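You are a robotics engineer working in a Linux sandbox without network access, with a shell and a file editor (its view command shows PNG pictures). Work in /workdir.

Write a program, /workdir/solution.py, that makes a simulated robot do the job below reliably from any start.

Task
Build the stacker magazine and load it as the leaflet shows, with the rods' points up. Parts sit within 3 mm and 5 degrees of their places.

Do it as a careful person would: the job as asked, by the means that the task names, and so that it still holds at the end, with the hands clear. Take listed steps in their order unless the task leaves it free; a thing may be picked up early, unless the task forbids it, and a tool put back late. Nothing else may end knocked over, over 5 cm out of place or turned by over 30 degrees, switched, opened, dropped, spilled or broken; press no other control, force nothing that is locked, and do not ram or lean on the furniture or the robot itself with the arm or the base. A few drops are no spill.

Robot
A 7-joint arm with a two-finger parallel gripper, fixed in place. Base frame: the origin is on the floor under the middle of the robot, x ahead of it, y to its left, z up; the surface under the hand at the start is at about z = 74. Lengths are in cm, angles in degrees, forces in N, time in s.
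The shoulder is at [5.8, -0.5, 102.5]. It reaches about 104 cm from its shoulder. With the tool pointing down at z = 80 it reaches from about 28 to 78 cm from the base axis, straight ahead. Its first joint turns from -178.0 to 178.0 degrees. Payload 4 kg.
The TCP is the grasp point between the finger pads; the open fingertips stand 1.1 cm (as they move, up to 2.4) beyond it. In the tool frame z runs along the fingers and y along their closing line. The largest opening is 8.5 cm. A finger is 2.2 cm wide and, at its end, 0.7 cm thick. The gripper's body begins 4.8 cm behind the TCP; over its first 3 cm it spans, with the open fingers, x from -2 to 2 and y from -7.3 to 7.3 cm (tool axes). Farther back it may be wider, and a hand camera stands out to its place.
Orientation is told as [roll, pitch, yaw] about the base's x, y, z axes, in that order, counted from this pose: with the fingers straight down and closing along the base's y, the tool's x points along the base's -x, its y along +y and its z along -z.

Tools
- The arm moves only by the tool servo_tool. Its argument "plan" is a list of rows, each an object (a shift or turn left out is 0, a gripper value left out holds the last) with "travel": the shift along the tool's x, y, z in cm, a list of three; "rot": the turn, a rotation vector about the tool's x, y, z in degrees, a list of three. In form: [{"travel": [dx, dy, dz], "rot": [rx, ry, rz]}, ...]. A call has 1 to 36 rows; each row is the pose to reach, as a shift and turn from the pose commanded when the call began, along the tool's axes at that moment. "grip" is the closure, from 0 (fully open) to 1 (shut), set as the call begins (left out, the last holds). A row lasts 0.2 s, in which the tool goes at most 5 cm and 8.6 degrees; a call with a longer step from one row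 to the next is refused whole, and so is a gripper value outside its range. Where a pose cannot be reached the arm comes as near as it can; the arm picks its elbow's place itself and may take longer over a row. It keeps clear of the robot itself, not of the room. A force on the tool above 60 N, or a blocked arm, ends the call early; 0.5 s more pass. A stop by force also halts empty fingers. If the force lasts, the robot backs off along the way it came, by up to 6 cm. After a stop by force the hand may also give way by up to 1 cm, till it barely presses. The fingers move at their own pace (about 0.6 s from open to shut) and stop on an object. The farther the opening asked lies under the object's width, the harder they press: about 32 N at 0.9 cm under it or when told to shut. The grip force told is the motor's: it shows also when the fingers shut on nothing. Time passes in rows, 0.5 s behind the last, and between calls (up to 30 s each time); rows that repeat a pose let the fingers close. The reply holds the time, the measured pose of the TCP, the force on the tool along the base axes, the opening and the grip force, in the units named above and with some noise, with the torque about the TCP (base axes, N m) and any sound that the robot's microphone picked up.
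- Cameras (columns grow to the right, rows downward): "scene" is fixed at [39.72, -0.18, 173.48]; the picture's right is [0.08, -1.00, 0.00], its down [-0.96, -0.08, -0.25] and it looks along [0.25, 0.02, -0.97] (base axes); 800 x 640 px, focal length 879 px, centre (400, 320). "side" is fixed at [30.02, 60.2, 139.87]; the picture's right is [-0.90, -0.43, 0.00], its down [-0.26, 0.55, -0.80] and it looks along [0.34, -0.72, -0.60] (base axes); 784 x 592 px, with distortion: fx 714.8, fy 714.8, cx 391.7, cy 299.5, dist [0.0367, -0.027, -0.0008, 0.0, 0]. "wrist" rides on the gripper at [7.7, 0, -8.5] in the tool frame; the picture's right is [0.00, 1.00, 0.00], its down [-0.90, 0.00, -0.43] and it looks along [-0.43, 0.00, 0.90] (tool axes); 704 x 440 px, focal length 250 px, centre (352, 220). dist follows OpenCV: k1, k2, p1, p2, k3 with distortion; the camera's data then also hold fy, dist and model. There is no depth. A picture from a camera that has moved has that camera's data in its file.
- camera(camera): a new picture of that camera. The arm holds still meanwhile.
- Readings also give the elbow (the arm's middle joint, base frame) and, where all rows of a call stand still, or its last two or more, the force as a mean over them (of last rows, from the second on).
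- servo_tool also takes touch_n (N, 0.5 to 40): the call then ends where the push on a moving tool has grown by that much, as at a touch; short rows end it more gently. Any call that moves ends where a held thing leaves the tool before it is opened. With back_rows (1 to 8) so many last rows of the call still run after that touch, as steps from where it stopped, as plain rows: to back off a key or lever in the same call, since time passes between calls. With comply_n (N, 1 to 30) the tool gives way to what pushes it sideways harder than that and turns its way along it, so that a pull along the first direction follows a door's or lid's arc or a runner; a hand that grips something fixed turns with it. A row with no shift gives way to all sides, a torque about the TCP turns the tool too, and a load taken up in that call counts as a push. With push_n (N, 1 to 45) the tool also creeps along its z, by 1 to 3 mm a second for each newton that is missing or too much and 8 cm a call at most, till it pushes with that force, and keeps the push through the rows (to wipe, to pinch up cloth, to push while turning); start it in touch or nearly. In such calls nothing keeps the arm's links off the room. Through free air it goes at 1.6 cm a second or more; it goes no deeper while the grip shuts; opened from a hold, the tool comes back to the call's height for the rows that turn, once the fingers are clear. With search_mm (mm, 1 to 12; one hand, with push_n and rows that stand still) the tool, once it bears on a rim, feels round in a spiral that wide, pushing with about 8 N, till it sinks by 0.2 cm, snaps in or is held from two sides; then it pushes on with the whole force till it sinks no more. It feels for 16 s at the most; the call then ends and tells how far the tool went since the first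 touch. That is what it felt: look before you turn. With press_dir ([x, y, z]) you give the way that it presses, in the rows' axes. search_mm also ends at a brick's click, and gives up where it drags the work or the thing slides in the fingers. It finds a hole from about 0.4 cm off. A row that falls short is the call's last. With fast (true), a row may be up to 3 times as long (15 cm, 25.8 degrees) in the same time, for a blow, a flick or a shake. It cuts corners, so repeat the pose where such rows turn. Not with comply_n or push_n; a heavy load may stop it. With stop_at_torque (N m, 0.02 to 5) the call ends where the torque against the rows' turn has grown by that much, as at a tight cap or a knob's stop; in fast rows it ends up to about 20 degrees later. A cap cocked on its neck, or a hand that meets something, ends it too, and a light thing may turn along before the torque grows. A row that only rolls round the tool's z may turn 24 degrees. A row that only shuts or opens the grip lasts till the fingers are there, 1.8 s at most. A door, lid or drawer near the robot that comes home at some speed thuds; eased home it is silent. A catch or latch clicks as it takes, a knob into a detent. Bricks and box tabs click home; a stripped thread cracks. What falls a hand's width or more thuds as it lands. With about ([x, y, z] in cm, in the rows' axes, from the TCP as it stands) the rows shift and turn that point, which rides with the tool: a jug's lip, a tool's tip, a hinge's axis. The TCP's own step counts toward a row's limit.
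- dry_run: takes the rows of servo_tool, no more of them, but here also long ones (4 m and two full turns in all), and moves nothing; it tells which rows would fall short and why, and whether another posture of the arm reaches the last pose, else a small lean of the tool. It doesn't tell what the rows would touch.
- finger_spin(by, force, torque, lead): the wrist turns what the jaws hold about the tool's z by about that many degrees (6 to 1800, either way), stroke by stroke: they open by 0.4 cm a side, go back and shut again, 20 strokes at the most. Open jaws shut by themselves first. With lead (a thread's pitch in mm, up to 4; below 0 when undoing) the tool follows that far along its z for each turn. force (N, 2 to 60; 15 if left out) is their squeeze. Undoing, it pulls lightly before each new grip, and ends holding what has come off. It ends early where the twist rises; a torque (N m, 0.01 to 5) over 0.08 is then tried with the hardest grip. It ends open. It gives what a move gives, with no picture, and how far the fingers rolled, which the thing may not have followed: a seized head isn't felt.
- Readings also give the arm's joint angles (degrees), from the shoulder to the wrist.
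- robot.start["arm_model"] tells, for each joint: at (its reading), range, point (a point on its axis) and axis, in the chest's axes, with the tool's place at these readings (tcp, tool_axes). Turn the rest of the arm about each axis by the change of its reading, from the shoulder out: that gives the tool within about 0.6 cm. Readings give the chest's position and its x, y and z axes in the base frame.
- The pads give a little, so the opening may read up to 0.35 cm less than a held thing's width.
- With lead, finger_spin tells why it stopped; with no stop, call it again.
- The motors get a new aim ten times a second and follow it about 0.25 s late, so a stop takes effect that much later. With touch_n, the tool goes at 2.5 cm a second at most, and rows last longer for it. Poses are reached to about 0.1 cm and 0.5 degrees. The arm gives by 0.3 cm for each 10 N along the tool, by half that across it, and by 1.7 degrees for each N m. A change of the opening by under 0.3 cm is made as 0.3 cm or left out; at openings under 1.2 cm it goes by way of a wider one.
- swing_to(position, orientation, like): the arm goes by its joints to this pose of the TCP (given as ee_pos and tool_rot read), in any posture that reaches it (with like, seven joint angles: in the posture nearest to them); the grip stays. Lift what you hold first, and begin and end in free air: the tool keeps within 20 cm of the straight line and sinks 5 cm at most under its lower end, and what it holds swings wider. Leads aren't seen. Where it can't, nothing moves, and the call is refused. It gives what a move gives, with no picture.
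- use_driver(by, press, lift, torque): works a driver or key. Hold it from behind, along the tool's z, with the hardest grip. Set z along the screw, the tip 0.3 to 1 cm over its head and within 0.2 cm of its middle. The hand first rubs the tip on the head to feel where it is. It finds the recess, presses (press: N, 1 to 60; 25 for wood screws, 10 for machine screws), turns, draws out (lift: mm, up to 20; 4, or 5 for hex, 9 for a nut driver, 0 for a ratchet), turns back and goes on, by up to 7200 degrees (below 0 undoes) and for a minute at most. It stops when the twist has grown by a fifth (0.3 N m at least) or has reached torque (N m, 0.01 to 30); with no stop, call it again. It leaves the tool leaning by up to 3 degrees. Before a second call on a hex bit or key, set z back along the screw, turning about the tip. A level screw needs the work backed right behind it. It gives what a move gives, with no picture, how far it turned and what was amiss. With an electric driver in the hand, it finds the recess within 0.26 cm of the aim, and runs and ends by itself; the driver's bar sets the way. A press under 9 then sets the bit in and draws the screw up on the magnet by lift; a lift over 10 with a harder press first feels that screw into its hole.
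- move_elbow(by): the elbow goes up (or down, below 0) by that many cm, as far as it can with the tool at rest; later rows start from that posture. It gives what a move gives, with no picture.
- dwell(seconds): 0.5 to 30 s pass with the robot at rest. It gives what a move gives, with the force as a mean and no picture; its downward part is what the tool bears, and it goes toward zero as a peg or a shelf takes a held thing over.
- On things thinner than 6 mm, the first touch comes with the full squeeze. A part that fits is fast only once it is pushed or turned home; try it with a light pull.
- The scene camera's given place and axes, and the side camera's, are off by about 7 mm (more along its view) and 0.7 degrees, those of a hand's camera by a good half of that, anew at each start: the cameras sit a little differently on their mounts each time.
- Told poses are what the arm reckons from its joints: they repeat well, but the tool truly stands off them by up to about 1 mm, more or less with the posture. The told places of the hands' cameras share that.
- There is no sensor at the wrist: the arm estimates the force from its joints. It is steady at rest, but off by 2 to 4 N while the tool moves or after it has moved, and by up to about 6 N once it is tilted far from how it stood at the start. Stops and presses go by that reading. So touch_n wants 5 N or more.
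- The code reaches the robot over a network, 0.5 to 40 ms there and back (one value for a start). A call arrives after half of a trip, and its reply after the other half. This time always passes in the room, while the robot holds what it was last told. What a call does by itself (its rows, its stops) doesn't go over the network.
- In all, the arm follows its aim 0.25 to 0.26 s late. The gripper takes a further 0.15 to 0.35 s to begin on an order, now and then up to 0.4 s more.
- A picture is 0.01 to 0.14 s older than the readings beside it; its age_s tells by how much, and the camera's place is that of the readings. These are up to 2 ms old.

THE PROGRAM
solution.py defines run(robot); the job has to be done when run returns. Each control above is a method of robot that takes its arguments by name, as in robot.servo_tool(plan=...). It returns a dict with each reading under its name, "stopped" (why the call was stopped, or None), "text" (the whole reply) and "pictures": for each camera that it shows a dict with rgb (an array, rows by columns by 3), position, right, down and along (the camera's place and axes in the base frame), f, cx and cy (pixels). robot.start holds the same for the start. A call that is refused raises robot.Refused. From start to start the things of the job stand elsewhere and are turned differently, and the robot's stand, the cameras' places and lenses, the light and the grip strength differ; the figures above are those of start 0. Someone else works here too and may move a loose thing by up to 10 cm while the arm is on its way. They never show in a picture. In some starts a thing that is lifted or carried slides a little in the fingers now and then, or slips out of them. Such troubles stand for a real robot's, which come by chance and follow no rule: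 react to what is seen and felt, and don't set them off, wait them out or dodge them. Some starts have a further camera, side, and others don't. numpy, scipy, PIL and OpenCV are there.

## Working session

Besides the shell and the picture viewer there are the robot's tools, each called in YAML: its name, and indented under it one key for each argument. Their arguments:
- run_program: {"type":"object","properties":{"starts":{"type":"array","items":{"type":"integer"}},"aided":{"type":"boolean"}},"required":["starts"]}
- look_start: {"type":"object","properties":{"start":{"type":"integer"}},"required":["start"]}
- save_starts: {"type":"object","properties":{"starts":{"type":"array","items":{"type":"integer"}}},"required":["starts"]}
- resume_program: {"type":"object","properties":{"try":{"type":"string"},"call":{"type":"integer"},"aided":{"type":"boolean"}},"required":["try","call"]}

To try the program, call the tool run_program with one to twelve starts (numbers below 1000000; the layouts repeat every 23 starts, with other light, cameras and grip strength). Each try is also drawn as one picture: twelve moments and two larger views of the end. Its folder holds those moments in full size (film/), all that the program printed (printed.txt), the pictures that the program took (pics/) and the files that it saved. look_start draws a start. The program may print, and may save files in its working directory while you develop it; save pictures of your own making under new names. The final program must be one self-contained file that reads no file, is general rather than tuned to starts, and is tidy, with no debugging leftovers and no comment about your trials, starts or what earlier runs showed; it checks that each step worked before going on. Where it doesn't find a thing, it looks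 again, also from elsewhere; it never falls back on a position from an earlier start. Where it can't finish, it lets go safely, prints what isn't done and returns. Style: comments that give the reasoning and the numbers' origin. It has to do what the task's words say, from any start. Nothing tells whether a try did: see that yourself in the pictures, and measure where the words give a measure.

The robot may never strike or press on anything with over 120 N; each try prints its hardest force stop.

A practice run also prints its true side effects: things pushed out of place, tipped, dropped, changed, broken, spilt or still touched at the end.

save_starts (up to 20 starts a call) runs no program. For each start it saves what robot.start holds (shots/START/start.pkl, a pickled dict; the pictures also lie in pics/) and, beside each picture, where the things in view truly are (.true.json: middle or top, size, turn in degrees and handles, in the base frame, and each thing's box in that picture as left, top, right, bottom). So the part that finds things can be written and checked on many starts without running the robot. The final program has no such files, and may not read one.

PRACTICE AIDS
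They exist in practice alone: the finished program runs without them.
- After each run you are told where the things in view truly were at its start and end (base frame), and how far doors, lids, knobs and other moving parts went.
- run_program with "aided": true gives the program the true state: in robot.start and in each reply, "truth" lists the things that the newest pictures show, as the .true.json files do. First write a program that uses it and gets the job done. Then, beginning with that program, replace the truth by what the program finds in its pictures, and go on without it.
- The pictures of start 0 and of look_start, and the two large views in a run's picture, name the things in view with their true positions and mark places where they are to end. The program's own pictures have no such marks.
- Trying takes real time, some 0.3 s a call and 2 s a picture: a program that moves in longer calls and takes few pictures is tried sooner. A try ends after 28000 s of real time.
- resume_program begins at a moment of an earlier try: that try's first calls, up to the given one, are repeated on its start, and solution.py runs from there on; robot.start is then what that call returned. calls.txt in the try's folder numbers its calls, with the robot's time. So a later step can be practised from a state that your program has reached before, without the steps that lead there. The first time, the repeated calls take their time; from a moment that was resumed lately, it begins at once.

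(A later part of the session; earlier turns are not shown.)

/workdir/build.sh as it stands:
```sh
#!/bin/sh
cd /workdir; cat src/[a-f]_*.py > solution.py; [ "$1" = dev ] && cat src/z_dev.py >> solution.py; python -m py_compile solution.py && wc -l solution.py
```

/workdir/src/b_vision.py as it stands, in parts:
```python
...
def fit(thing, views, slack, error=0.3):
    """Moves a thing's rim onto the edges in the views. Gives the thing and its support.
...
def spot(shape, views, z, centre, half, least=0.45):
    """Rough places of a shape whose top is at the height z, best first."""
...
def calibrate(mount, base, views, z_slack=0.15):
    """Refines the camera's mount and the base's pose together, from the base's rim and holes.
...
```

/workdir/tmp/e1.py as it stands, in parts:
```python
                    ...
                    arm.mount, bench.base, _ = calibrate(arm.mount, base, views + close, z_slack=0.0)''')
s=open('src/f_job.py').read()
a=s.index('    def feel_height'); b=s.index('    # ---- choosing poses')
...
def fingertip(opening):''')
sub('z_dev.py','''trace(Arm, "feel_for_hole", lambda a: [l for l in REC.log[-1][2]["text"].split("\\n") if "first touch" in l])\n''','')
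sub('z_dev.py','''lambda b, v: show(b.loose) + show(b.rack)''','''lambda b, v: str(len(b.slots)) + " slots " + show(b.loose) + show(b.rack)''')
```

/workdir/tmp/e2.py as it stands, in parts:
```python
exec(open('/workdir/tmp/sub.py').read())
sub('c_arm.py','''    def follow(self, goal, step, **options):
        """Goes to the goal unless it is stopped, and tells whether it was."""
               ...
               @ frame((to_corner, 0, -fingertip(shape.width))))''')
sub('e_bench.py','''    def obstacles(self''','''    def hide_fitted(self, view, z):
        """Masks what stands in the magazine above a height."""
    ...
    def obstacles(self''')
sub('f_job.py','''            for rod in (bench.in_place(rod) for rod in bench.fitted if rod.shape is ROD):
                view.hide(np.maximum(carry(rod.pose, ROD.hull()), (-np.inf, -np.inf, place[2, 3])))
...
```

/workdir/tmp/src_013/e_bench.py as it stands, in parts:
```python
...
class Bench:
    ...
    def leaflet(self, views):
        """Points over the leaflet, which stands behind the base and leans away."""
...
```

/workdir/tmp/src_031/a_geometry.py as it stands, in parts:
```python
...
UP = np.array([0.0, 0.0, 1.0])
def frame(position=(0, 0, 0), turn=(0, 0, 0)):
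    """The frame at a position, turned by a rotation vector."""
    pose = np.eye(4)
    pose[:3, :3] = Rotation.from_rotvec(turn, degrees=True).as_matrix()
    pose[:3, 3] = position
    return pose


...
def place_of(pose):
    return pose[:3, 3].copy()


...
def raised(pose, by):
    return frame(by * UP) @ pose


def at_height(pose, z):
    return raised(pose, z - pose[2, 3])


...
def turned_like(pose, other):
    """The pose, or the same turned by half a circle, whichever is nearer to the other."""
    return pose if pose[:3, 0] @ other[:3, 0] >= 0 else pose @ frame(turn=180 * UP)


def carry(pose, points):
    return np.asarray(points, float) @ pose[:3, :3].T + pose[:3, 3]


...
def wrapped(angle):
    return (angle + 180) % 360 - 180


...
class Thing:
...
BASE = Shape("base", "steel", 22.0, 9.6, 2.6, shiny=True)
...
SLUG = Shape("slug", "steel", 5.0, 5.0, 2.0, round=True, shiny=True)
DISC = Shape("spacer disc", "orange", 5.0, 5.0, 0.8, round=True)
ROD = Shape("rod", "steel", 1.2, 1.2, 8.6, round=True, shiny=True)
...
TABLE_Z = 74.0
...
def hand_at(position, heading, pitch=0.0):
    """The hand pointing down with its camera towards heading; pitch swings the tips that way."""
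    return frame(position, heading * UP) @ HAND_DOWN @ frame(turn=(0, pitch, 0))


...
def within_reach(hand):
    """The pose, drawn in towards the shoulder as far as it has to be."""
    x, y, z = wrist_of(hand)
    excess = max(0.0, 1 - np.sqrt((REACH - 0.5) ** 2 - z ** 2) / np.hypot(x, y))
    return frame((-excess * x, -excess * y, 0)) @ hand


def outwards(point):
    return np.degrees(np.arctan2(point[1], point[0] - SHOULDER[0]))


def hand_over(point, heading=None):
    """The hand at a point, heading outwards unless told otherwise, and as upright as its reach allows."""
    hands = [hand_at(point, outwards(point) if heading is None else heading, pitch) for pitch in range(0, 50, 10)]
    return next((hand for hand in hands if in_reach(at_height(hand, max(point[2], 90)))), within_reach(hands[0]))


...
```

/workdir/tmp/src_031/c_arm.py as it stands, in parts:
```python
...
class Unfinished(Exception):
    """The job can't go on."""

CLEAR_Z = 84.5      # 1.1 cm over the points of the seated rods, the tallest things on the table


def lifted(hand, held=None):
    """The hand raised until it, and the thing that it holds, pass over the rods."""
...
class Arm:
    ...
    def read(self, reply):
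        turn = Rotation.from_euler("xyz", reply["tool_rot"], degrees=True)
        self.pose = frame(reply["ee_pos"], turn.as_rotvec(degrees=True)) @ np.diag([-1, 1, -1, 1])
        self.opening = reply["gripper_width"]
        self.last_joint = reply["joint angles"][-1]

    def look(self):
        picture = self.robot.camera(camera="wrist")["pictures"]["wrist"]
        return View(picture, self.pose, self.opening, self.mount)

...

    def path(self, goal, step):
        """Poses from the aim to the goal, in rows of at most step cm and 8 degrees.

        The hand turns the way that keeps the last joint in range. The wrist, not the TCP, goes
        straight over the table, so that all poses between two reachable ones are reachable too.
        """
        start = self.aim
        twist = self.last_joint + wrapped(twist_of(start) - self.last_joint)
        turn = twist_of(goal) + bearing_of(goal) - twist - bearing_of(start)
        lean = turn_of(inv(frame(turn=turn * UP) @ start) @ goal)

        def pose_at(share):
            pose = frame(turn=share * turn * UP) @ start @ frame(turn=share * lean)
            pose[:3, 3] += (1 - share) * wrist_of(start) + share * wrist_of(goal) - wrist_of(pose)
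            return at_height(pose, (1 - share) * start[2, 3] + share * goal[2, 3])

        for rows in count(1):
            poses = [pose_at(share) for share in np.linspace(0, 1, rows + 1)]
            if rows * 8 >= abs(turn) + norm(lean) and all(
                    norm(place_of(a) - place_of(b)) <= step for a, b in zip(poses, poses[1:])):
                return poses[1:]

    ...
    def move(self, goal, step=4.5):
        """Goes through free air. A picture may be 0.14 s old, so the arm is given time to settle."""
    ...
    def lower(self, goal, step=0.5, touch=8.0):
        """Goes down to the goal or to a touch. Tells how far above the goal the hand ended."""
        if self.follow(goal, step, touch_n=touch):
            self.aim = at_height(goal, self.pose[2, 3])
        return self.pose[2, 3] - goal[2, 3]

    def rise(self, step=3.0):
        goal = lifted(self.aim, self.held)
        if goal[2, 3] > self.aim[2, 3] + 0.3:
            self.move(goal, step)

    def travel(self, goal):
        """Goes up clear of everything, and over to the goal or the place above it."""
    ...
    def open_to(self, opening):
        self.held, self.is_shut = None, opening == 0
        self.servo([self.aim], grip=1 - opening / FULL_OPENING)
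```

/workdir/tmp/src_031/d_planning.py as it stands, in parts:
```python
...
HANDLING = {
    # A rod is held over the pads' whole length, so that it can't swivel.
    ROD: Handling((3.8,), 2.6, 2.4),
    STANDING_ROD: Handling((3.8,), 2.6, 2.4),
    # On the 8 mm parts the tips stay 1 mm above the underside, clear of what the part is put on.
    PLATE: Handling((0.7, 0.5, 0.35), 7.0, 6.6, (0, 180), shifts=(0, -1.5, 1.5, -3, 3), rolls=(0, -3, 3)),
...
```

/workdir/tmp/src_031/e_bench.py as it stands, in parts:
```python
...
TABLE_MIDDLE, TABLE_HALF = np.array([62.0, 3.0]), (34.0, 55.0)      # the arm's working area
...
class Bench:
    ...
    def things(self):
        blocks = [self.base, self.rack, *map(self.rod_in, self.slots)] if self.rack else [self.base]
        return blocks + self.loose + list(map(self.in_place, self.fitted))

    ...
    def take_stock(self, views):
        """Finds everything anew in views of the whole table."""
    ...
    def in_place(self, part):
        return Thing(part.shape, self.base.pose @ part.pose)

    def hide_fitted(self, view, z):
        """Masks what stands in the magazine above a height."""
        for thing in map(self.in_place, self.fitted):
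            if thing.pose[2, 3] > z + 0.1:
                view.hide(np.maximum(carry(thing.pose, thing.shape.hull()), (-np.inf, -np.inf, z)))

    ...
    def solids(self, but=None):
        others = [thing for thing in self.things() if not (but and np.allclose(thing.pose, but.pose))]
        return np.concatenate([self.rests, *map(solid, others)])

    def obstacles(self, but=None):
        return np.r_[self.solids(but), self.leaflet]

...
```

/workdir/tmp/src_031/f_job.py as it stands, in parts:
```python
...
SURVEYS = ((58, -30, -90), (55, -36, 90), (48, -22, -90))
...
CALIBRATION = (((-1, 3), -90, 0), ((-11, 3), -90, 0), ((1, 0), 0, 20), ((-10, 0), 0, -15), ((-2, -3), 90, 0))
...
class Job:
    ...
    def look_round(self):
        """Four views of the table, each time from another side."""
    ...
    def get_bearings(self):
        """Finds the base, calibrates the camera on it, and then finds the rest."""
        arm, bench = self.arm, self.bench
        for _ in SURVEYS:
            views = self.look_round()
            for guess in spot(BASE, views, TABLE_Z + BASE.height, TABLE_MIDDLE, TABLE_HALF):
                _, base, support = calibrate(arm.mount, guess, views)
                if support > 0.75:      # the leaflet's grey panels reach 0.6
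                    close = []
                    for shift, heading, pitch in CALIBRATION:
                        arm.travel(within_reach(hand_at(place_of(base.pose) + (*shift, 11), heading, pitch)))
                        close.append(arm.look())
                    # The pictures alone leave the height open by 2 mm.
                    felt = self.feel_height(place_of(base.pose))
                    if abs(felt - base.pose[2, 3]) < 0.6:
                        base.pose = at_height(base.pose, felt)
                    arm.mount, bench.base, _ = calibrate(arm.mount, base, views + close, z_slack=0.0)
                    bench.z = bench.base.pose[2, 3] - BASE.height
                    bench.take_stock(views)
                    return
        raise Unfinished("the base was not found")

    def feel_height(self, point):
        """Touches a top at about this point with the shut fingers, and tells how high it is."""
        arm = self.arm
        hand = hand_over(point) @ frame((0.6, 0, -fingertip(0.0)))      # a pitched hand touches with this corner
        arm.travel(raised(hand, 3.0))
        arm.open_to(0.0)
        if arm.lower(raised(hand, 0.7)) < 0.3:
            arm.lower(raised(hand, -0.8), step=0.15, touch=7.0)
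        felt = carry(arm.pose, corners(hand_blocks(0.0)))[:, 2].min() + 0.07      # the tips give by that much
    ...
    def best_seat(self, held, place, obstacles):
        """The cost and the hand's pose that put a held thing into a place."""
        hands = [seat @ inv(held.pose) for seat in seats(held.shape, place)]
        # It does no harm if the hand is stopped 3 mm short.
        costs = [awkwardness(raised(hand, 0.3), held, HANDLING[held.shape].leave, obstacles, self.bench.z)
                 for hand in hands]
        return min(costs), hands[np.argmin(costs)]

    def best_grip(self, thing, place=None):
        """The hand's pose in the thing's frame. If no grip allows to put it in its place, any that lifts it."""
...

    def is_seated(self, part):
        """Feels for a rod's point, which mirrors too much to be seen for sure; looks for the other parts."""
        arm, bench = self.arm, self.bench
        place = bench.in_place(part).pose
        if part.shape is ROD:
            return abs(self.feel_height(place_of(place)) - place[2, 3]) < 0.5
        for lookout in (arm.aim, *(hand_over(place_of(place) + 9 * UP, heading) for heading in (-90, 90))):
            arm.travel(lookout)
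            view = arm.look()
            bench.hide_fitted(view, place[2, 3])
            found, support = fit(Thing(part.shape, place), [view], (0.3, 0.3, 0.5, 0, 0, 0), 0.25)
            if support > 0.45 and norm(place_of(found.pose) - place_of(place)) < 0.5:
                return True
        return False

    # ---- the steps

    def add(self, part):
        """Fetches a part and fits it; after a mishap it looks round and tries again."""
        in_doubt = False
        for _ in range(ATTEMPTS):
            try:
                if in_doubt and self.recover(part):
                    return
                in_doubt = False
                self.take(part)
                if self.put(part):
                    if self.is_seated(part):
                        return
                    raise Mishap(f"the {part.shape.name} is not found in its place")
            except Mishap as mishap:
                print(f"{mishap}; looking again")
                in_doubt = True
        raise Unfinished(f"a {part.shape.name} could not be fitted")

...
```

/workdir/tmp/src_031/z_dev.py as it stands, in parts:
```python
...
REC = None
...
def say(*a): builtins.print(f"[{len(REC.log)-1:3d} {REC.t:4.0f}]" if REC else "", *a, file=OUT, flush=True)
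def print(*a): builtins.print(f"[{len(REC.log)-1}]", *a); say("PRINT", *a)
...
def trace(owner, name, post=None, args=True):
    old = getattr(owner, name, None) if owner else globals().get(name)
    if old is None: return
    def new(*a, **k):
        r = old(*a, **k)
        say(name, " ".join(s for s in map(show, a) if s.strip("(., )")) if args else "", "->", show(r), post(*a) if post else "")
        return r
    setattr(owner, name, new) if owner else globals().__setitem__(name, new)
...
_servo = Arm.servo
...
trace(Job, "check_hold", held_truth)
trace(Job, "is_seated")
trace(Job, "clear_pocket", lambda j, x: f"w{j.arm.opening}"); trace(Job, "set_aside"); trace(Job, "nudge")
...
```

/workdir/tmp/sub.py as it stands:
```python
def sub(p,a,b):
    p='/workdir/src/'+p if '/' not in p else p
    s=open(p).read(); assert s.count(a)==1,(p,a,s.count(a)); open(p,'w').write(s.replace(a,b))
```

```bash
cd /workdir; python - <<'E'
exec(open('/workdir/tmp/sub.py').read())
sub('c_arm.py','''CLEAR_Z = 84.5      # 1.1 cm over the points of the seated rods, the tallest things on the table
''','''CLEAR_Z = 84.5      # 1.1 cm over the points of the seated rods, the tallest things on the table
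# A swing by the joints strays by up to 20 cm; from these places that meets neither table nor leaflet.
HOMES = ((44, 0, 106), (40, -18, 108), (40, 18, 108))
''')
sub('c_arm.py','''        self.last_joint = reply["joint angles"][-1]
''','''        _, self.shoulder_pitch, self.upper_arm_roll, *_, self.last_joint = reply["joint angles"]
''')
sub('c_arm.py','''    def path(self, goal, step):
''','''    def unwind(self):
        """Swings the arm into its plain posture, with the elbow on top, if it is far from that.

        With the shoulder turned backwards or sideways, the first joint soon runs out of range.
        """
        if self.shoulder_pitch > 0 and abs(self.upper_arm_roll) < 60:
            return
        for home, twist in product(HOMES, np.copysign(90, self.last_joint) * np.array((1, -1))):
            heading = outwards(home) + twist
            with suppress(self.robot.Refused):
                self.read(self.robot.swing_to(position=list(home), orientation=[0, 0, float(wrapped(heading - 180))],
                                              like=[float(outwards(home)), 15, 0, 90, 0, 75, float(twist)]))
                self.aim = self.pose
                return

    def path(self, goal, step):
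''')
sub('f_job.py','''        arm, bench = self.arm, self.bench
        for _ in SURVEYS:
            views = self.look_round()
            for guess in spot(BASE, views, TABLE_Z + BASE.height, TABLE_MIDDLE, TABLE_HALF):
                _, base, support = calibrate(arm.mount, guess, views)
                if support > 0.75:      # the leaflet's grey panels reach 0.6
                    close = []
                    for shift, heading, pitch in CALIBRATION:
                        arm.travel(within_reach(hand_at(place_of(base.pose) + (*shift, 11), heading, pitch)))
                        close.append(arm.look())
                    # The pictures alone leave the height open by 2 mm.
                    felt = self.feel_height(place_of(base.pose))
                    if abs(felt - base.pose[2, 3]) < 0.6:
                        base.pose = at_height(base.pose, felt)
                    arm.mount, bench.base, _ = calibrate(arm.mount, base, views + close, z_slack=0.0)
                    bench.z = bench.base.pose[2, 3] - BASE.height
                    bench.take_stock(views)
                    return
        raise Unfinished("the base was not found")
''','''        for _ in SURVEYS:
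            try:
                self.arm.unwind()
                views = self.look_round()
                for guess in spot(BASE, views, TABLE_Z + BASE.height, TABLE_MIDDLE, TABLE_HALF):
                    _, base, support = calibrate(self.arm.mount, guess, views)
                    if support > 0.75:      # the leaflet's grey panels reach 0.6
                        self.measure_base(base, views)
                        self.bench.take_stock(views)
                        return
            except Mishap as mishap:
                print(f"{mishap}; looking again")
        raise Unfinished("the base was not found")

    def measure_base(self, base, views):
        """Adds close views and a touch to the far views, for the base's pose and the camera's mount."""
        arm, bench, close = self.arm, self.bench, []
        for shift, heading, pitch in CALIBRATION:
            arm.travel(within_reach(hand_at(place_of(base.pose) + (*shift, 11), heading, pitch)))
            close.append(arm.look())
        # The pictures alone leave the height open by 2 mm.
        felt = self.feel_height(place_of(base.pose))
        if abs(felt - base.pose[2, 3]) < 0.6:
            base.pose = at_height(base.pose, felt)
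        arm.mount, bench.base, support = calibrate(arm.mount, base, views + close, z_slack=0.0)
        bench.z = bench.base.pose[2, 3] - BASE.height
''')
sub('f_job.py','''        arm.mount, bench.base, support = calibrate(arm.mount, base, views + close, z_slack=0.0)
''','''        arm.mount, bench.base, _ = calibrate(arm.mount, base, views + close, z_slack=0.0)
''')
s=open('src/f_job.py').read()
a=s.index('    def is_seated(self, part):'); b=s.index('    # ---- the steps')
s=s[:a]+'''    def offset(self, part):
        """Looks for a flat part in its place, and tells how far it lies to one side; infinite if it isn't there."""
        arm, bench = self.arm, self.bench
        place = bench.in_place(part).pose
        for lookout in (arm.aim, *(hand_over(place_of(place) + 9 * UP, heading) for heading in (-90, 90))):
            arm.travel(lookout)
            view = arm.look()
            bench.hide_fitted(view, place[2, 3])
            found, support = fit(Thing(part.shape, place), [view], (0.3, 0.3, 0.5, 0, 0, 0), 0.4)
            miss = place_of(inv(place) @ found.pose)
            if support > 0.45 and norm(miss) < 0.6:
                return abs(miss[1])
        return np.inf

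    def centre(self, part):
        """Grips a flat part in its place, which centres it, and presses it home."""
        arm, thing = self.arm, self.bench.in_place(part)
        grip = self.best_grip(thing)
        if grip is None:
            return
        hand = thing.pose @ grip
        arm.travel(hand)
        arm.open_to(HANDLING[part.shape].take)
        if arm.lower(hand) < 0.3:
            arm.open_to(0.0)
            arm.lower(raised(hand, -0.3), step=0.15)
            arm.open_to(HANDLING[part.shape].leave)
        arm.rise()

    def settle(self, part, dropped=False):
        """Tells whether a part sits in its place, after centring it there if need be.

        The rods give enough for a part that has dropped in to stick 4 mm to one side, or askew.
        """
        if part.shape is ROD:       # its point mirrors too much to be seen for sure
            point = place_of(self.bench.in_place(part).pose)
            return abs(self.feel_height(point) - point[2]) < 0.5
        offset = self.offset(part)
        if offset < np.inf and (dropped or offset > 0.2):
            self.centre(part)
            offset = self.offset(part)
        return offset < 0.3

'''+s[b:]
s=s.replace('''                    if self.is_seated(part):
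                        return
''','''                    if self.settle(part):
                        return
''').replace('if self.is_seated(part):','if self.settle(part, dropped=True):')
open('src/f_job.py','w').write(s)
sub('e_bench.py','''        others = [thing for thing in self.things() if not (but and np.allclose(thing.pose, but.pose))]
''','''        others = [thing for thing in self.things() if not but or norm((thing.pose - but.pose)[:3, 3]) > 0.7]
''')
sub('z_dev.py','trace(Job, "is_seated")','trace(Job, "settle"); trace(Job, "offset"); trace(Job, "centre"); trace(Arm, "unwind", lambda a: str(REC.log[-1][2]["joint angles"]))')
E
grep -n is_seated src/* tmp/exp_*.py tmp/sum.py; cat tmp/mkexp.sh tmp/exp_mag.py; cat > tmp/exp_short.py <<'E'
LAST_STEP = 1
E
sh tmp/mkexp.sh tmp/exp_short.py
```

```text
tmp/sum.py:17:        if re.match('STOP|PRINT|set_aside|INJ|blunt|examine|nudge',t) or 'is_seated' in t and 'False' in t: out.append(f"[{i}] {t[:130]}")
#!/bin/sh
cd /workdir; ./build.sh dev; cat $1 >> solution.py; python -m py_compile solution.py

# drops slugs and discs over the magazine, at a random offset from the pocket
_put = Job.put
DONE = set()
def put(job, part):
    arm, bench = job.arm, job.bench
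    key = len(bench.fitted)
    if part.shape in (SLUG, DISC) and key not in DONE:
        DONE.add(key)
        cost, hand = job.best_seat(arm.held, bench.base.pose @ part.pose, bench.obstacles())
        if cost < np.inf:
            a, r = RNG.uniform(0, 6.28), RNG.uniform(0.5, 2.2)
            h = arm.held
            arm.travel(frame((r * np.cos(a), r * np.sin(a), 0)) @ hand)
            say("INJ", h.shape.name, carry(inv(bench.base.pose), place_of(arm.aim @ h.pose)))
            arm.held = None; _servo(arm, [arm.aim], grip=1 - (h.shape.width + 1) / 8.5); _servo(arm, [raised(arm.aim, 2)] * 3)
            arm.look(); inbase(job)
            arm.held = h; _servo(arm, [arm.aim], grip=1)
    return _put(job, part)
def inbase(job):
    say("STATE", [(t["name"][-4:], np.round(carry(inv(job.bench.base.pose), t["centre"]), 1).tolist(), t["tilt"]) for t in REC.truth if t["name"][-4:] in ("slug", "disc") and 4 < t["tilt"] < 176])
Job.put = put
ATTEMPTS = 6
1702 solution.py
```

run_program:
  starts: [1024,2001,2009,2010,2004]

```text
start 1024: the program ran to its end; ended at 88 s after 47 calls; force stops 0; side effects: none; picture: runs/034_start1024/film.png
truly, at the start (base frame, cm): guide rod middle [51.3, 33.8, 78.9], turned -118.0 degrees; guide rod middle [49.1, 29.7, 78.9], turned -118.0 degrees; guide rod middle [47.0, 25.6, 78.9], turned -118.0 degrees; guide rod middle [55.5, 31.5, 78.9], turned -118.0 degrees; guide rod middle [53.4, 27.5, 78.9], turned -118.0 degrees; guide rod middle [51.2, 23.4, 78.9], turned -118.0 degrees; lift plate middle [43.0, 3.3, 75.6], turned -102.0 degrees; sawn slug middle [72.3, 3.1, 75.0], turned 177.0 degrees; sawn slug middle [55.0, -26.6, 75.0], turned 75.0 degrees; spacer disc middle [63.4, -18.0, 75.6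], turned -89.0 degrees; sawn slug middle [54.6, -12.6, 75.0], turned 120.0 degrees; sawn slug middle [71.4, -33.3, 75.0], turned -151.0 degrees; spacer disc middle [63.7, -26.4, 75.6], turned -89.0 degrees; magazine base middle [59.5, 5.0, 75.3], turned -90.0 degrees; pad rest middle [63.6, -22.2, 74.6], turned -89.0 degrees
truly, at the end (base frame, cm): guide rod middle [51.3, 33.8, 78.9], turned -118.0 degrees; guide rod middle [49.1, 29.7, 78.9], turned -118.0 degrees; guide rod middle [61.3, 10.2, 79.1], turned -120.0 degrees; guide rod middle [55.5, 31.5, 78.9], turned -118.0 degrees; guide rod middle [53.4, 27.5, 78.9], turned -118.0 degrees; guide rod middle [51.2, 23.4, 78.9], turned -118.0 degrees; lift plate middle [43.0, 3.3, 75.6], turned -102.0 degrees; sawn slug middle [72.3, 3.1, 75.0], turned 177.0 degrees; sawn slug middle [55.0, -26.6, 75.0], turned 75.0 degrees; spacer disc middle [63.4, -18.0, 75.6], turned -89.0 degrees; sawn slug middle [54.6, -12.6, 75.0], turned 120.0 degrees; sawn slug middle [71.4, -33.3, 75.0], turned -151.0 degrees; spacer disc middle [63.7, -26.4, 75.6], turned -89.0 degrees; magazine base middle [59.5, 5.0, 75.3], turned -90.0 degrees; rod block middle [51.3, 28.6, 75.5], turned -118.0 degrees; leaflet middle [92.0, 12.1, 87.3], turned -96.0 degrees
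[45] The magazine is built and loaded.

start 2001: the program ran to its end; ended at 94 s after 48 calls; force stops 0; side effects: none; picture: runs/034_start2001/film.png
truly, at the start (base frame, cm): guide rod middle [70.4, 25.8, 78.9], turned -93.0 degrees; guide rod middle [70.1, 21.2, 78.9], turned -93.0 degrees; guide rod middle [69.9, 16.6, 78.9], turned -93.0 degrees; guide rod middle [75.2, 25.5, 78.9], turned -93.0 degrees; guide rod middle [74.9, 20.9, 78.9], turned -93.0 degrees; guide rod middle [74.7, 16.3, 78.9], turned -93.0 degrees; lift plate middle [53.6, -17.0, 74.4], turned -176.0 degrees; sawn slug middle [75.6, 5.0, 75.0], turned 140.0 degrees; sawn slug middle [75.6, -6.4, 75.0], turned -113.0 degrees; spacer disc middle [76.8, -13.9, 75.6], turned -94.0 degrees; sawn slug middle [41.9, 1.2, 75.0], turned -76.0 degrees; sawn slug middle [51.5, -27.2, 75.0], turned 27.0 degrees; spacer disc middle [76.1, -22.3, 75.6], turned -94.0 degrees; plate rest middle [52.5, 0.0, 74.6], turned -90.0 degrees; magazine base middle [64.5, 0.0, 75.3], turned -90.0 degrees
truly, at the end (base frame, cm): guide rod middle [70.4, 25.8, 78.9], turned -93.0 degrees; guide rod middle [70.1, 21.2, 78.9], turned -93.0 degrees; guide rod middle [66.3, 5.2, 79.1], turned -135.0 degrees; guide rod middle [75.2, 25.5, 78.9], turned -93.0 degrees; guide rod middle [74.9, 20.9, 78.9], turned -93.0 degrees; guide rod middle [74.7, 16.3, 78.9], turned -93.0 degrees; lift plate middle [53.6, -17.0, 74.4], turned -176.0 degrees; sawn slug middle [75.6, 5.0, 75.0], turned 140.0 degrees; sawn slug middle [75.6, -6.4, 75.0], turned -113.0 degrees; spacer disc middle [76.8, -13.9, 75.6], turned -94.0 degrees; sawn slug middle [41.9, 1.2, 75.0], turned -76.0 degrees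; sawn slug middle [51.5, -27.2, 75.0], turned 27.0 degrees; spacer disc middle [76.1, -22.3, 75.6], turned -94.0 degrees; magazine base middle [64.5, 0.0, 75.3], turned -90.0 degrees; rod block middle [72.5, 21.1, 75.5], turned -93.0 degrees; plate rest middle [52.5, 0.0, 74.6], turned -90.0 degrees
[46] The magazine is built and loaded.

start 2009: the program ran to its end; ended at 90 s after 47 calls; force stops 0; side effects: none; picture: runs/034_start2009/film.png
truly, at the start (base frame, cm): guide rod middle [46.1, 26.2, 78.9], turned -79.0 degrees; guide rod middle [47.0, 21.7, 78.9], turned -79.0 degrees; guide rod middle [47.9, 17.2, 78.9], turned -79.0 degrees; guide rod middle [50.9, 27.1, 78.9], turned -79.0 degrees; guide rod middle [51.7, 22.6, 78.9], turned -79.0 degrees; guide rod middle [52.6, 18.1, 78.9], turned -79.0 degrees; lift plate middle [44.2, -5.2, 74.4], turned 93.0 degrees; sawn slug middle [54.8, -32.8, 75.0], turned -20.0 degrees; sawn slug middle [79.4, 3.3, 75.0], turned -111.0 degrees; spacer disc middle [76.5, -15.5, 75.6], turned -85.0 degrees; sawn slug middle [85.0, -25.6, 75.0], turned 25.0 degrees; sawn slug middle [53.6, -15.6, 75.0], turned 139.0 degrees; spacer disc middle [77.2, -23.9, 75.6], turned -85.0 degrees; plate rest middle [52.5, 0.0, 74.6], turned -90.0 degrees; magazine base middle [64.5, 0.0, 75.3], turned -90.0 degrees; rod block middle [49.4, 22.2, 75.5], turned -79.0 degrees
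truly, at the end (base frame, cm): guide rod middle [46.1, 26.2, 78.9], turned -79.0 degrees; guide rod middle [47.0, 21.7, 78.9], turned -79.0 degrees; guide rod middle [66.3, 5.2, 79.1], turned -135.0 degrees; guide rod middle [50.8, 27.1, 78.9], turned -79.0 degrees; guide rod middle [51.7, 22.6, 78.9], turned -79.0 degrees; guide rod middle [52.6, 18.1, 78.9], turned -79.0 degrees; lift plate middle [44.2, -5.2, 74.4], turned 93.0 degrees; sawn slug middle [54.8, -32.8, 75.0], turned -20.0 degrees; sawn slug middle [79.4, 3.3, 75.0], turned -111.0 degrees; spacer disc middle [76.5, -15.5, 75.6], turned -85.0 degrees; sawn slug middle [85.0, -25.6, 75.0], turned 25.0 degrees; sawn slug middle [53.6, -15.6, 75.0], turned 139.0 degrees; spacer disc middle [77.2, -23.9, 75.6], turned -85.0 degrees; magazine base middle [64.5, 0.0, 75.3], turned -90.0 degrees; plate rest middle [52.5, 0.0, 74.6], turned -90.0 degrees; leaflet middle [95.3, 4.4, 87.3], turned -87.0 degrees
[45] The magazine is built and loaded.

start 2010: the program ran to its end; ended at 92 s after 48 calls; force stops 0; side effects: none; picture: runs/034_start2010/film.png
truly, at the start (base frame, cm): guide rod middle [54.5, 40.7, 78.9], turned -72.0 degrees; guide rod middle [55.9, 36.3, 78.9], turned -72.0 degrees; guide rod middle [57.4, 31.9, 78.9], turned -72.0 degrees; guide rod middle [59.1, 42.1, 78.9], turned -72.0 degrees; guide rod middle [60.5, 37.8, 78.9], turned -72.0 degrees; guide rod middle [61.9, 33.4, 78.9], turned -72.0 degrees; lift plate middle [49.2, 11.3, 75.6], turned -89.0 degrees; sawn slug middle [71.4, 13.0, 75.0], turned 77.0 degrees; sawn slug middle [41.0, 13.7, 75.0], turned 110.0 degrees; spacer disc middle [54.8, -6.8, 75.6], turned -100.0 degrees; sawn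 slug middle [77.0, -10.7, 75.0], turned -34.0 degrees; sawn slug middle [44.2, -11.7, 75.0], turned -77.0 degrees; spacer disc middle [53.4, -15.1, 75.6], turned -100.0 degrees; pad rest middle [54.1, -11.0, 74.6], turned -100.0 degrees; magazine base middle [59.5, 10.0, 75.3], turned -90.0 degrees
truly, at the end (base frame, cm): guide rod middle [54.5, 40.7, 78.9], turned -72.0 degrees; guide rod middle [55.9, 36.3, 78.9], turned -72.0 degrees; guide rod middle [61.3, 15.2, 79.1], turned -120.0 degrees; guide rod middle [59.1, 42.1, 78.9], turned -72.0 degrees; guide rod middle [60.5, 37.8, 78.9], turned -72.0 degrees; guide rod middle [61.9, 33.4, 78.9], turned -72.0 degrees; lift plate middle [49.2, 11.3, 75.6], turned -89.0 degrees; sawn slug middle [71.4, 13.0, 75.0], turned 77.0 degrees; sawn slug middle [41.0, 13.7, 75.0], turned 110.0 degrees; spacer disc middle [54.8, -6.8, 75.6], turned -100.0 degrees; sawn slug middle [77.0, -10.7, 75.0], turned -34.0 degrees; sawn slug middle [44.2, -11.7, 75.0], turned -77.0 degrees; spacer disc middle [53.4, -15.1, 75.6], turned -100.0 degrees; magazine base middle [59.5, 10.0, 75.3], turned -90.0 degrees; leaflet middle [88.4, 20.3, 87.3], turned -95.0 degrees; rod block middle [58.2, 37.0, 75.5], turned -72.0 degrees
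[46] The magazine is built and loaded.

start 2004: the program ran to its end; ended at 127 s after 70 calls; force stops 0; side effects: none; picture: runs/034_start2004/film.png
truly, at the start (base frame, cm): guide rod middle [56.9, 29.2, 78.9], turned -77.0 degrees; guide rod middle [57.9, 24.7, 78.9], turned -77.0 degrees; guide rod middle [59.0, 20.2, 78.9], turned -77.0 degrees; guide rod middle [61.6, 30.3, 78.9], turned -77.0 degrees; guide rod middle [62.6, 25.8, 78.9], turned -77.0 degrees; guide rod middle [63.7, 21.3, 78.9], turned -77.0 degrees; lift plate middle [63.9, 4.5, 75.6], turned -96.0 degrees; sawn slug middle [53.2, 10.5, 75.0], turned -81.0 degrees; sawn slug middle [65.5, -12.8, 75.0], turned -8.0 degrees; spacer disc middle [77.5, -12.9, 75.6], turned -110.0 degrees; sawn slug middle [87.1, -20.6, 75.0], turned 134.0 degrees; sawn slug middle [65.2, -25.5, 75.0], turned 105.0 degrees; spacer disc middle [74.7, -20.7, 75.6], turned -110.0 degrees; magazine base middle [74.5, 5.0, 75.3], turned -90.0 degrees; pad rest middle [76.1, -16.8, 74.6], turned -110.0 degrees; rod block middle [60.3, 25.2, 75.5], turned -77.0 degrees
truly, at the end (base frame, cm): guide rod middle [56.9, 29.2, 78.9], turned -77.0 degrees; guide rod middle [57.9, 24.7, 78.9], turned -77.0 degrees; guide rod middle [76.3, 10.2, 79.1], turned -123.0 degrees; guide rod middle [61.6, 30.3, 78.9], turned -77.0 degrees; guide rod middle [62.6, 25.8, 78.9], turned -77.0 degrees; guide rod middle [63.7, 21.3, 78.9], turned -77.0 degrees; lift plate middle [63.9, 4.5, 75.6], turned -96.0 degrees; sawn slug middle [53.2, 10.5, 75.0], turned -81.0 degrees; sawn slug middle [65.5, -12.8, 75.0], turned -8.0 degrees; spacer disc middle [77.5, -12.9, 75.6], turned -110.0 degrees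; sawn slug middle [87.1, -20.6, 75.0], turned 134.0 degrees; sawn slug middle [65.2, -25.5, 75.0], turned 105.0 degrees; spacer disc middle [74.7, -20.7, 75.6], turned -110.0 degrees; magazine base middle [74.5, 5.0, 75.3], turned -90.0 degrees; leaflet middle [101.5, 17.4, 87.3], turned -102.0 degrees; rod block middle [60.3, 25.2, 75.5], turned -77.0 degrees
[34] the rod slipped out of the fingers; looking again
[68] The magazine is built and loaded.
```

```bash
cd /workdir; grep -H unwind runs/034*/log.txt; python - <<'E'
import pickle,glob
for f in sorted(glob.glob('/workdir/runs/034*/calls.pkl')):
    L=pickle.load(open(f,'rb')); n,k,r=L[1]; print(n,k,r['t'],r['ee_pos'],r['tool_rot'],r['stopped'])
print(r['text'])
E
cat > tmp/exp_in.py <<'E'

# lets slugs and discs fall into their pocket from just above the rods, a little off
_put = Job.put
DONE = set()
def put(job, part):
    arm, bench = job.arm, job.bench
    key = len(bench.fitted)
    if part.shape in (SLUG, DISC) and key not in DONE:
        DONE.add(key)
        cost, hand = job.best_seat(arm.held, bench.base.pose @ part.pose, bench.obstacles())
        if cost < np.inf:
            h = arm.held
            arm.travel(frame((RNG.choice((-1, 1)) * RNG.uniform(0.2, 0.5), RNG.uniform(-.1, .1), 0)) @ hand)
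            arm.move(raised(arm.aim, -RNG.uniform(0, 0.9)))
            say("INJ", h.shape.name, carry(inv(bench.base.pose), place_of(arm.aim @ h.pose)))
            arm.held = None; _servo(arm, [arm.aim], grip=1 - (h.shape.width + 1) / 8.5); _servo(arm, [raised(arm.aim, 2)] * 3)
            arm.look(); inbase(job)
            arm.held = h; _servo(arm, [arm.aim], grip=1)
    return _put(job, part)
def inbase(job):
    tb = [t for t in REC.truth if "base" in t["name"]]
    B = turned_like(frame(tb[0]["centre"], tb[0]["yaw"] * UP), job.bench.base.pose) if tb else job.bench.base.pose
    L = [(t["name"][-4:], np.round(carry(inv(B), t["centre"]), 1).tolist(), t["tilt"]) for t in REC.truth if t["name"][-4:] in ("slug", "disc")]
    say("STATE", [l for l in L if abs(l[1][0]) < 8 and abs(l[1][1]) < 4])
Job.put = put
_off = Job.offset
def offset(job, part):
    r = _off(job, part); inbase(job); return r
Job.offset = offset
E
sh tmp/mkexp.sh tmp/exp_in.py
```

```text
runs/034_start1024/log.txt:[  1    7] unwind  -> None [-2.6, 10.1, -3.0, 92.8, 0.7, 77.0, -90.7]
runs/034_start2001/log.txt:[  1    6] unwind  -> None [0.9, 9.8, 1.4, 93.0, -0.2, 76.9, 90.8]
runs/034_start2004/log.txt:[  1    4] unwind  -> None [-1.4, 10.2, -1.6, 92.5, 0.5, 77.4, 89.6]
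runs/034_start2009/log.txt:[  1    7] unwind  -> None [-3.5, 10.2, -4.0, 92.7, 0.7, 77.1, -90.8]
runs/034_start2010/log.txt:[  1    7] unwind  -> None [-0.3, 10.1, 0.0, 92.8, -0.1, 77.3, 90.2]
swing_to {'position': [44, 0, 106], 'orientation': [0, 0, 90.0], 'like': [0.0, 15, 0, 90, 0, 75, -90.0]} 6.6 [43.99, -0.02, 105.97] [-0.1, 0.1, 89.8] None
swing_to {'position': [44, 0, 106], 'orientation': [0, 0, -90.0], 'like': [0.0, 15, 0, 90, 0, 75, 90.0]} 6.0 [43.99, 0.0, 105.97] [0.2, 0.0, -89.7] None
swing_to {'position': [44, 0, 106], 'orientation': [0, 0, -90.0], 'like': [0.0, 15, 0, 90, 0, 75, 90.0]} 4.4 [44.0, 0.02, 106.02] [-0.2, -0.2, -90.1] None
swing_to {'position': [44, 0, 106], 'orientation': [0, 0, 90.0], 'like': [0.0, 15, 0, 90, 0, 75, -90.0]} 6.7 [44.06, -0.03, 105.97] [-0.1, 0.0, 89.8] None
swing_to {'position': [44, 0, 106], 'orientation': [0, 0, -90.0], 'like': [0.0, 15, 0, 90, 0, 75, 90.0]} 6.6 [43.97, -0.03, 105.97] [-0.1, 0.1, -90.1] None
t: 6.6
ee_pos: [43.97, -0.03, 105.97]
tool_rot: [-0.1, 0.1, -90.1]
contact_force: [0.9, -1.7, 0.7]
torque: [0.08, 0.35, 0.05]
gripper_width: 8.52
gripper_force: 0.0
joint angles: [-0.3, 10.1, 0.0, 92.8, -0.1, 77.3, 90.2]
elbow: [13.38, -0.6, 143.9]
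chest position: [-0.01, 0.01, 102.49]
chest axes: [[1.0, 0.0, 0.0], [0.0, 1.0, 0.0], [0.0, 0.0, 1.0]]
1702 solution.py
```

run_program:
  starts: [2001,2004,2009,2010]
  aided: true

```text
start 2001: the program ran to its end; ended at 728 s after 414 calls; force stops 0; side effects: none; picture: runs/035_start2001/film.png
truly, at the start (base frame, cm): guide rod middle [70.4, 25.8, 78.9], turned -93.0 degrees; guide rod middle [70.1, 21.2, 78.9], turned -93.0 degrees; guide rod middle [69.9, 16.6, 78.9], turned -93.0 degrees; guide rod middle [75.2, 25.5, 78.9], turned -93.0 degrees; guide rod middle [74.9, 20.9, 78.9], turned -93.0 degrees; guide rod middle [74.7, 16.3, 78.9], turned -93.0 degrees; lift plate middle [53.6, -17.0, 74.4], turned -176.0 degrees; sawn slug middle [75.6, 5.0, 75.0], turned 140.0 degrees; sawn slug middle [75.6, -6.4, 75.0], turned -113.0 degrees; spacer disc middle [76.8, -13.9, 75.6], turned -94.0 degrees; sawn slug middle [41.9, 1.2, 75.0], turned -76.0 degrees; sawn slug middle [51.5, -27.2, 75.0], turned 27.0 degrees; spacer disc middle [76.1, -22.3, 75.6], turned -94.0 degrees; plate rest middle [52.5, 0.0, 74.6], turned -90.0 degrees; magazine base middle [64.5, 0.0, 75.3], turned -90.0 degrees
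truly, at the end (base frame, cm): guide rod middle [66.3, -5.2, 79.1], turned -90.0 degrees; guide rod middle [66.3, 0.0, 79.1], turned -178.0 degrees; guide rod middle [66.3, 5.2, 79.1], turned -136.0 degrees; guide rod middle [62.7, -5.2, 79.1], turned -105.0 degrees; guide rod middle [62.7, 0.0, 79.1], turned -122.0 degrees; guide rod middle [62.7, 5.2, 79.1], turned -135.0 degrees; lift plate middle [64.5, 0.0, 77.0], turned 90.0 degrees; sawn slug middle [64.5, -2.6, 81.2], turned 53.0 degrees; sawn slug middle [64.5, 2.6, 81.2], turned -23.0 degrees; spacer disc middle [64.6, 2.6, 79.8], turned 37.0 degrees; sawn slug middle [64.6, 2.6, 78.4], turned 14.0 degrees; sawn slug middle [64.6, -2.6, 78.4], turned -38.0 degrees; spacer disc middle [64.7, -2.6, 79.8], turned -140.0 degrees; magazine base middle [64.5, 0.0, 75.3], turned -90.0 degrees; plate rest middle [52.5, 0.0, 74.6], turned -90.0 degrees; pad rest middle [76.4, -18.1, 74.6], turned -94.0 degrees
[180] the slug slipped out of the fingers; looking again
[220] the slug slipped out of the fingers; looking again
[251] the spacer disc slipped out of the fingers; looking again
[317] the fingers did not shut on the slug; looking again
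[351] the slug slipped out of the fingers; looking again
[391] the slug slipped out of the fingers; looking again
[413] The magazine is built and loaded.

start 2004: the program ran to its end; ended at 706 s after 399 calls; force stops 0; side effects: none; picture: runs/035_start2004/film.png
truly, at the start (base frame, cm): guide rod middle [56.9, 29.2, 78.9], turned -77.0 degrees; guide rod middle [57.9, 24.7, 78.9], turned -77.0 degrees; guide rod middle [59.0, 20.2, 78.9], turned -77.0 degrees; guide rod middle [61.6, 30.3, 78.9], turned -77.0 degrees; guide rod middle [62.6, 25.8, 78.9], turned -77.0 degrees; guide rod middle [63.7, 21.3, 78.9], turned -77.0 degrees; lift plate middle [63.9, 4.5, 75.6], turned -96.0 degrees; sawn slug middle [53.2, 10.5, 75.0], turned -81.0 degrees; sawn slug middle [65.5, -12.8, 75.0], turned -8.0 degrees; spacer disc middle [77.5, -12.9, 75.6], turned -110.0 degrees; sawn slug middle [87.1, -20.6, 75.0], turned 134.0 degrees; sawn slug middle [65.2, -25.5, 75.0], turned 105.0 degrees; spacer disc middle [74.7, -20.7, 75.6], turned -110.0 degrees; magazine base middle [74.5, 5.0, 75.3], turned -90.0 degrees; pad rest middle [76.1, -16.8, 74.6], turned -110.0 degrees; rod block middle [60.3, 25.2, 75.5], turned -77.0 degrees
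truly, at the end (base frame, cm): guide rod middle [76.3, -0.2, 79.1], turned -90.0 degrees; guide rod middle [76.3, 5.1, 79.1], turned -105.0 degrees; guide rod middle [76.3, 10.2, 79.1], turned -120.0 degrees; guide rod middle [72.7, -0.2, 79.1], turned -105.0 degrees; guide rod middle [72.7, 5.0, 79.1], turned -150.0 degrees; guide rod middle [72.7, 10.2, 79.1], turned -135.0 degrees; lift plate middle [74.5, 5.0, 77.0], turned -90.0 degrees; sawn slug middle [74.5, 7.7, 78.4], turned -8.0 degrees; sawn slug middle [74.5, 2.4, 78.4], turned 99.0 degrees; spacer disc middle [74.7, 2.5, 79.8], turned -35.0 degrees; sawn slug middle [74.6, 2.4, 81.2], turned -122.0 degrees; sawn slug middle [74.5, 7.6, 81.2], turned -139.0 degrees; spacer disc middle [74.5, 7.6, 79.8], turned -65.0 degrees; magazine base middle [74.5, 5.0, 75.3], turned -90.0 degrees; plate rest middle [63.9, 4.5, 74.6], turned -96.0 degrees; pad rest middle [76.1, -16.8, 74.6], turned -110.0 degrees
[182] the slug slipped out of the fingers; looking again
[222] the slug slipped out of the fingers; looking again
[324] the slug slipped out of the fingers; looking again
[374] the slug slipped out of the fingers; looking again
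[398] The magazine is built and loaded.

start 2009: the program ran to its end; ended at 803 s after 452 calls; force stops 0; side effects: none; picture: runs/035_start2009/film.png
truly, at the start (base frame, cm): guide rod middle [46.1, 26.2, 78.9], turned -79.0 degrees; guide rod middle [47.0, 21.7, 78.9], turned -79.0 degrees; guide rod middle [47.9, 17.2, 78.9], turned -79.0 degrees; guide rod middle [50.9, 27.1, 78.9], turned -79.0 degrees; guide rod middle [51.7, 22.6, 78.9], turned -79.0 degrees; guide rod middle [52.6, 18.1, 78.9], turned -79.0 degrees; lift plate middle [44.2, -5.2, 74.4], turned 93.0 degrees; sawn slug middle [54.8, -32.8, 75.0], turned -20.0 degrees; sawn slug middle [79.4, 3.3, 75.0], turned -111.0 degrees; spacer disc middle [76.5, -15.5, 75.6], turned -85.0 degrees; sawn slug middle [85.0, -25.6, 75.0], turned 25.0 degrees; sawn slug middle [53.6, -15.6, 75.0], turned 139.0 degrees; spacer disc middle [77.2, -23.9, 75.6], turned -85.0 degrees; plate rest middle [52.5, 0.0, 74.6], turned -90.0 degrees; magazine base middle [64.5, 0.0, 75.3], turned -90.0 degrees; rod block middle [49.4, 22.2, 75.5], turned -79.0 degrees
truly, at the end (base frame, cm): guide rod middle [66.4, -5.2, 79.1], turned -149.0 degrees; guide rod middle [66.4, 0.1, 79.1], turned -90.0 degrees; guide rod middle [66.3, 5.2, 79.1], turned -135.0 degrees; guide rod middle [62.7, -5.2, 79.1], turned -105.0 degrees; guide rod middle [62.7, 0.0, 79.1], turned -151.0 degrees; guide rod middle [62.7, 5.3, 79.1], turned -151.0 degrees; lift plate middle [64.5, 0.0, 77.0], turned -90.0 degrees; sawn slug middle [64.6, -2.7, 78.4], turned -131.0 degrees; sawn slug middle [64.5, 2.7, 81.2], turned -25.0 degrees; spacer disc middle [64.3, 2.6, 79.8], turned 52.0 degrees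; sawn slug middle [64.5, -2.5, 81.2], turned -53.0 degrees; sawn slug middle [64.5, 2.7, 78.4], turned -112.0 degrees; spacer disc middle [64.9, -2.6, 79.8], turned -141.0 degrees; magazine base middle [64.5, 0.0, 75.3], turned -90.0 degrees; plate rest middle [52.5, 0.0, 74.6], turned -90.0 degrees; pad rest middle [76.9, -19.7, 74.6], turned -85.0 degrees
[181] the slug slipped out of the fingers; looking again
[221] the slug slipped out of the fingers; looking again
[309] the spacer disc slipped out of the fingers; looking again
[349] the spacer disc slipped out of the fingers; looking again
[387] the slug slipped out of the fingers; looking again
[427] the slug slipped out of the fingers; looking again
[451] The magazine is built and loaded.

start 2010: the program ran to its end; ended at 716 s after 415 calls; force stops 0; side effects: none; picture: runs/035_start2010/film.png
truly, at the start (base frame, cm): guide rod middle [54.5, 40.7, 78.9], turned -72.0 degrees; guide rod middle [55.9, 36.3, 78.9], turned -72.0 degrees; guide rod middle [57.4, 31.9, 78.9], turned -72.0 degrees; guide rod middle [59.1, 42.1, 78.9], turned -72.0 degrees; guide rod middle [60.5, 37.8, 78.9], turned -72.0 degrees; guide rod middle [61.9, 33.4, 78.9], turned -72.0 degrees; lift plate middle [49.2, 11.3, 75.6], turned -89.0 degrees; sawn slug middle [71.4, 13.0, 75.0], turned 77.0 degrees; sawn slug middle [41.0, 13.7, 75.0], turned 110.0 degrees; spacer disc middle [54.8, -6.8, 75.6], turned -100.0 degrees; sawn slug middle [77.0, -10.7, 75.0], turned -34.0 degrees; sawn slug middle [44.2, -11.7, 75.0], turned -77.0 degrees; spacer disc middle [53.4, -15.1, 75.6], turned -100.0 degrees; pad rest middle [54.1, -11.0, 74.6], turned -100.0 degrees; magazine base middle [59.5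, 10.0, 75.3], turned -90.0 degrees
truly, at the end (base frame, cm): guide rod middle [61.3, 4.8, 79.1], turned -61.0 degrees; guide rod middle [61.3, 10.0, 79.1], turned -90.0 degrees; guide rod middle [61.3, 15.2, 79.1], turned -120.0 degrees; guide rod middle [57.7, 4.8, 79.1], turned -105.0 degrees; guide rod middle [57.7, 10.0, 79.1], turned -150.0 degrees; guide rod middle [57.7, 15.2, 79.1], turned -136.0 degrees; lift plate middle [59.5, 10.0, 77.0], turned -90.0 degrees; sawn slug middle [59.5, 12.6, 81.2], turned 157.0 degrees; sawn slug middle [59.5, 12.6, 78.4], turned -170.0 degrees; spacer disc middle [59.4, 12.6, 79.8], turned -31.0 degrees; sawn slug middle [59.6, 7.5, 81.2], turned 52.0 degrees; sawn slug middle [59.5, 7.4, 78.4], turned 25.0 degrees; spacer disc middle [59.5, 7.4, 79.8], turned 52.0 degrees; magazine base middle [59.5, 10.0, 75.3], turned -90.0 degrees; plate rest middle [49.2, 11.3, 74.6], turned -89.0 degrees; pad rest middle [54.1, -11.0, 74.6], turned -100.0 degrees
[188] the slug slipped out of the fingers; looking again
[228] the slug slipped out of the fingers; looking again
[268] the spacer disc slipped out of the fingers; looking again
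[310] the spacer disc slipped out of the fingers; looking again
[350] the slug slipped out of the fingers; looking again
[390] the slug slipped out of the fingers; looking again
[414] The magazine is built and loaded.
```

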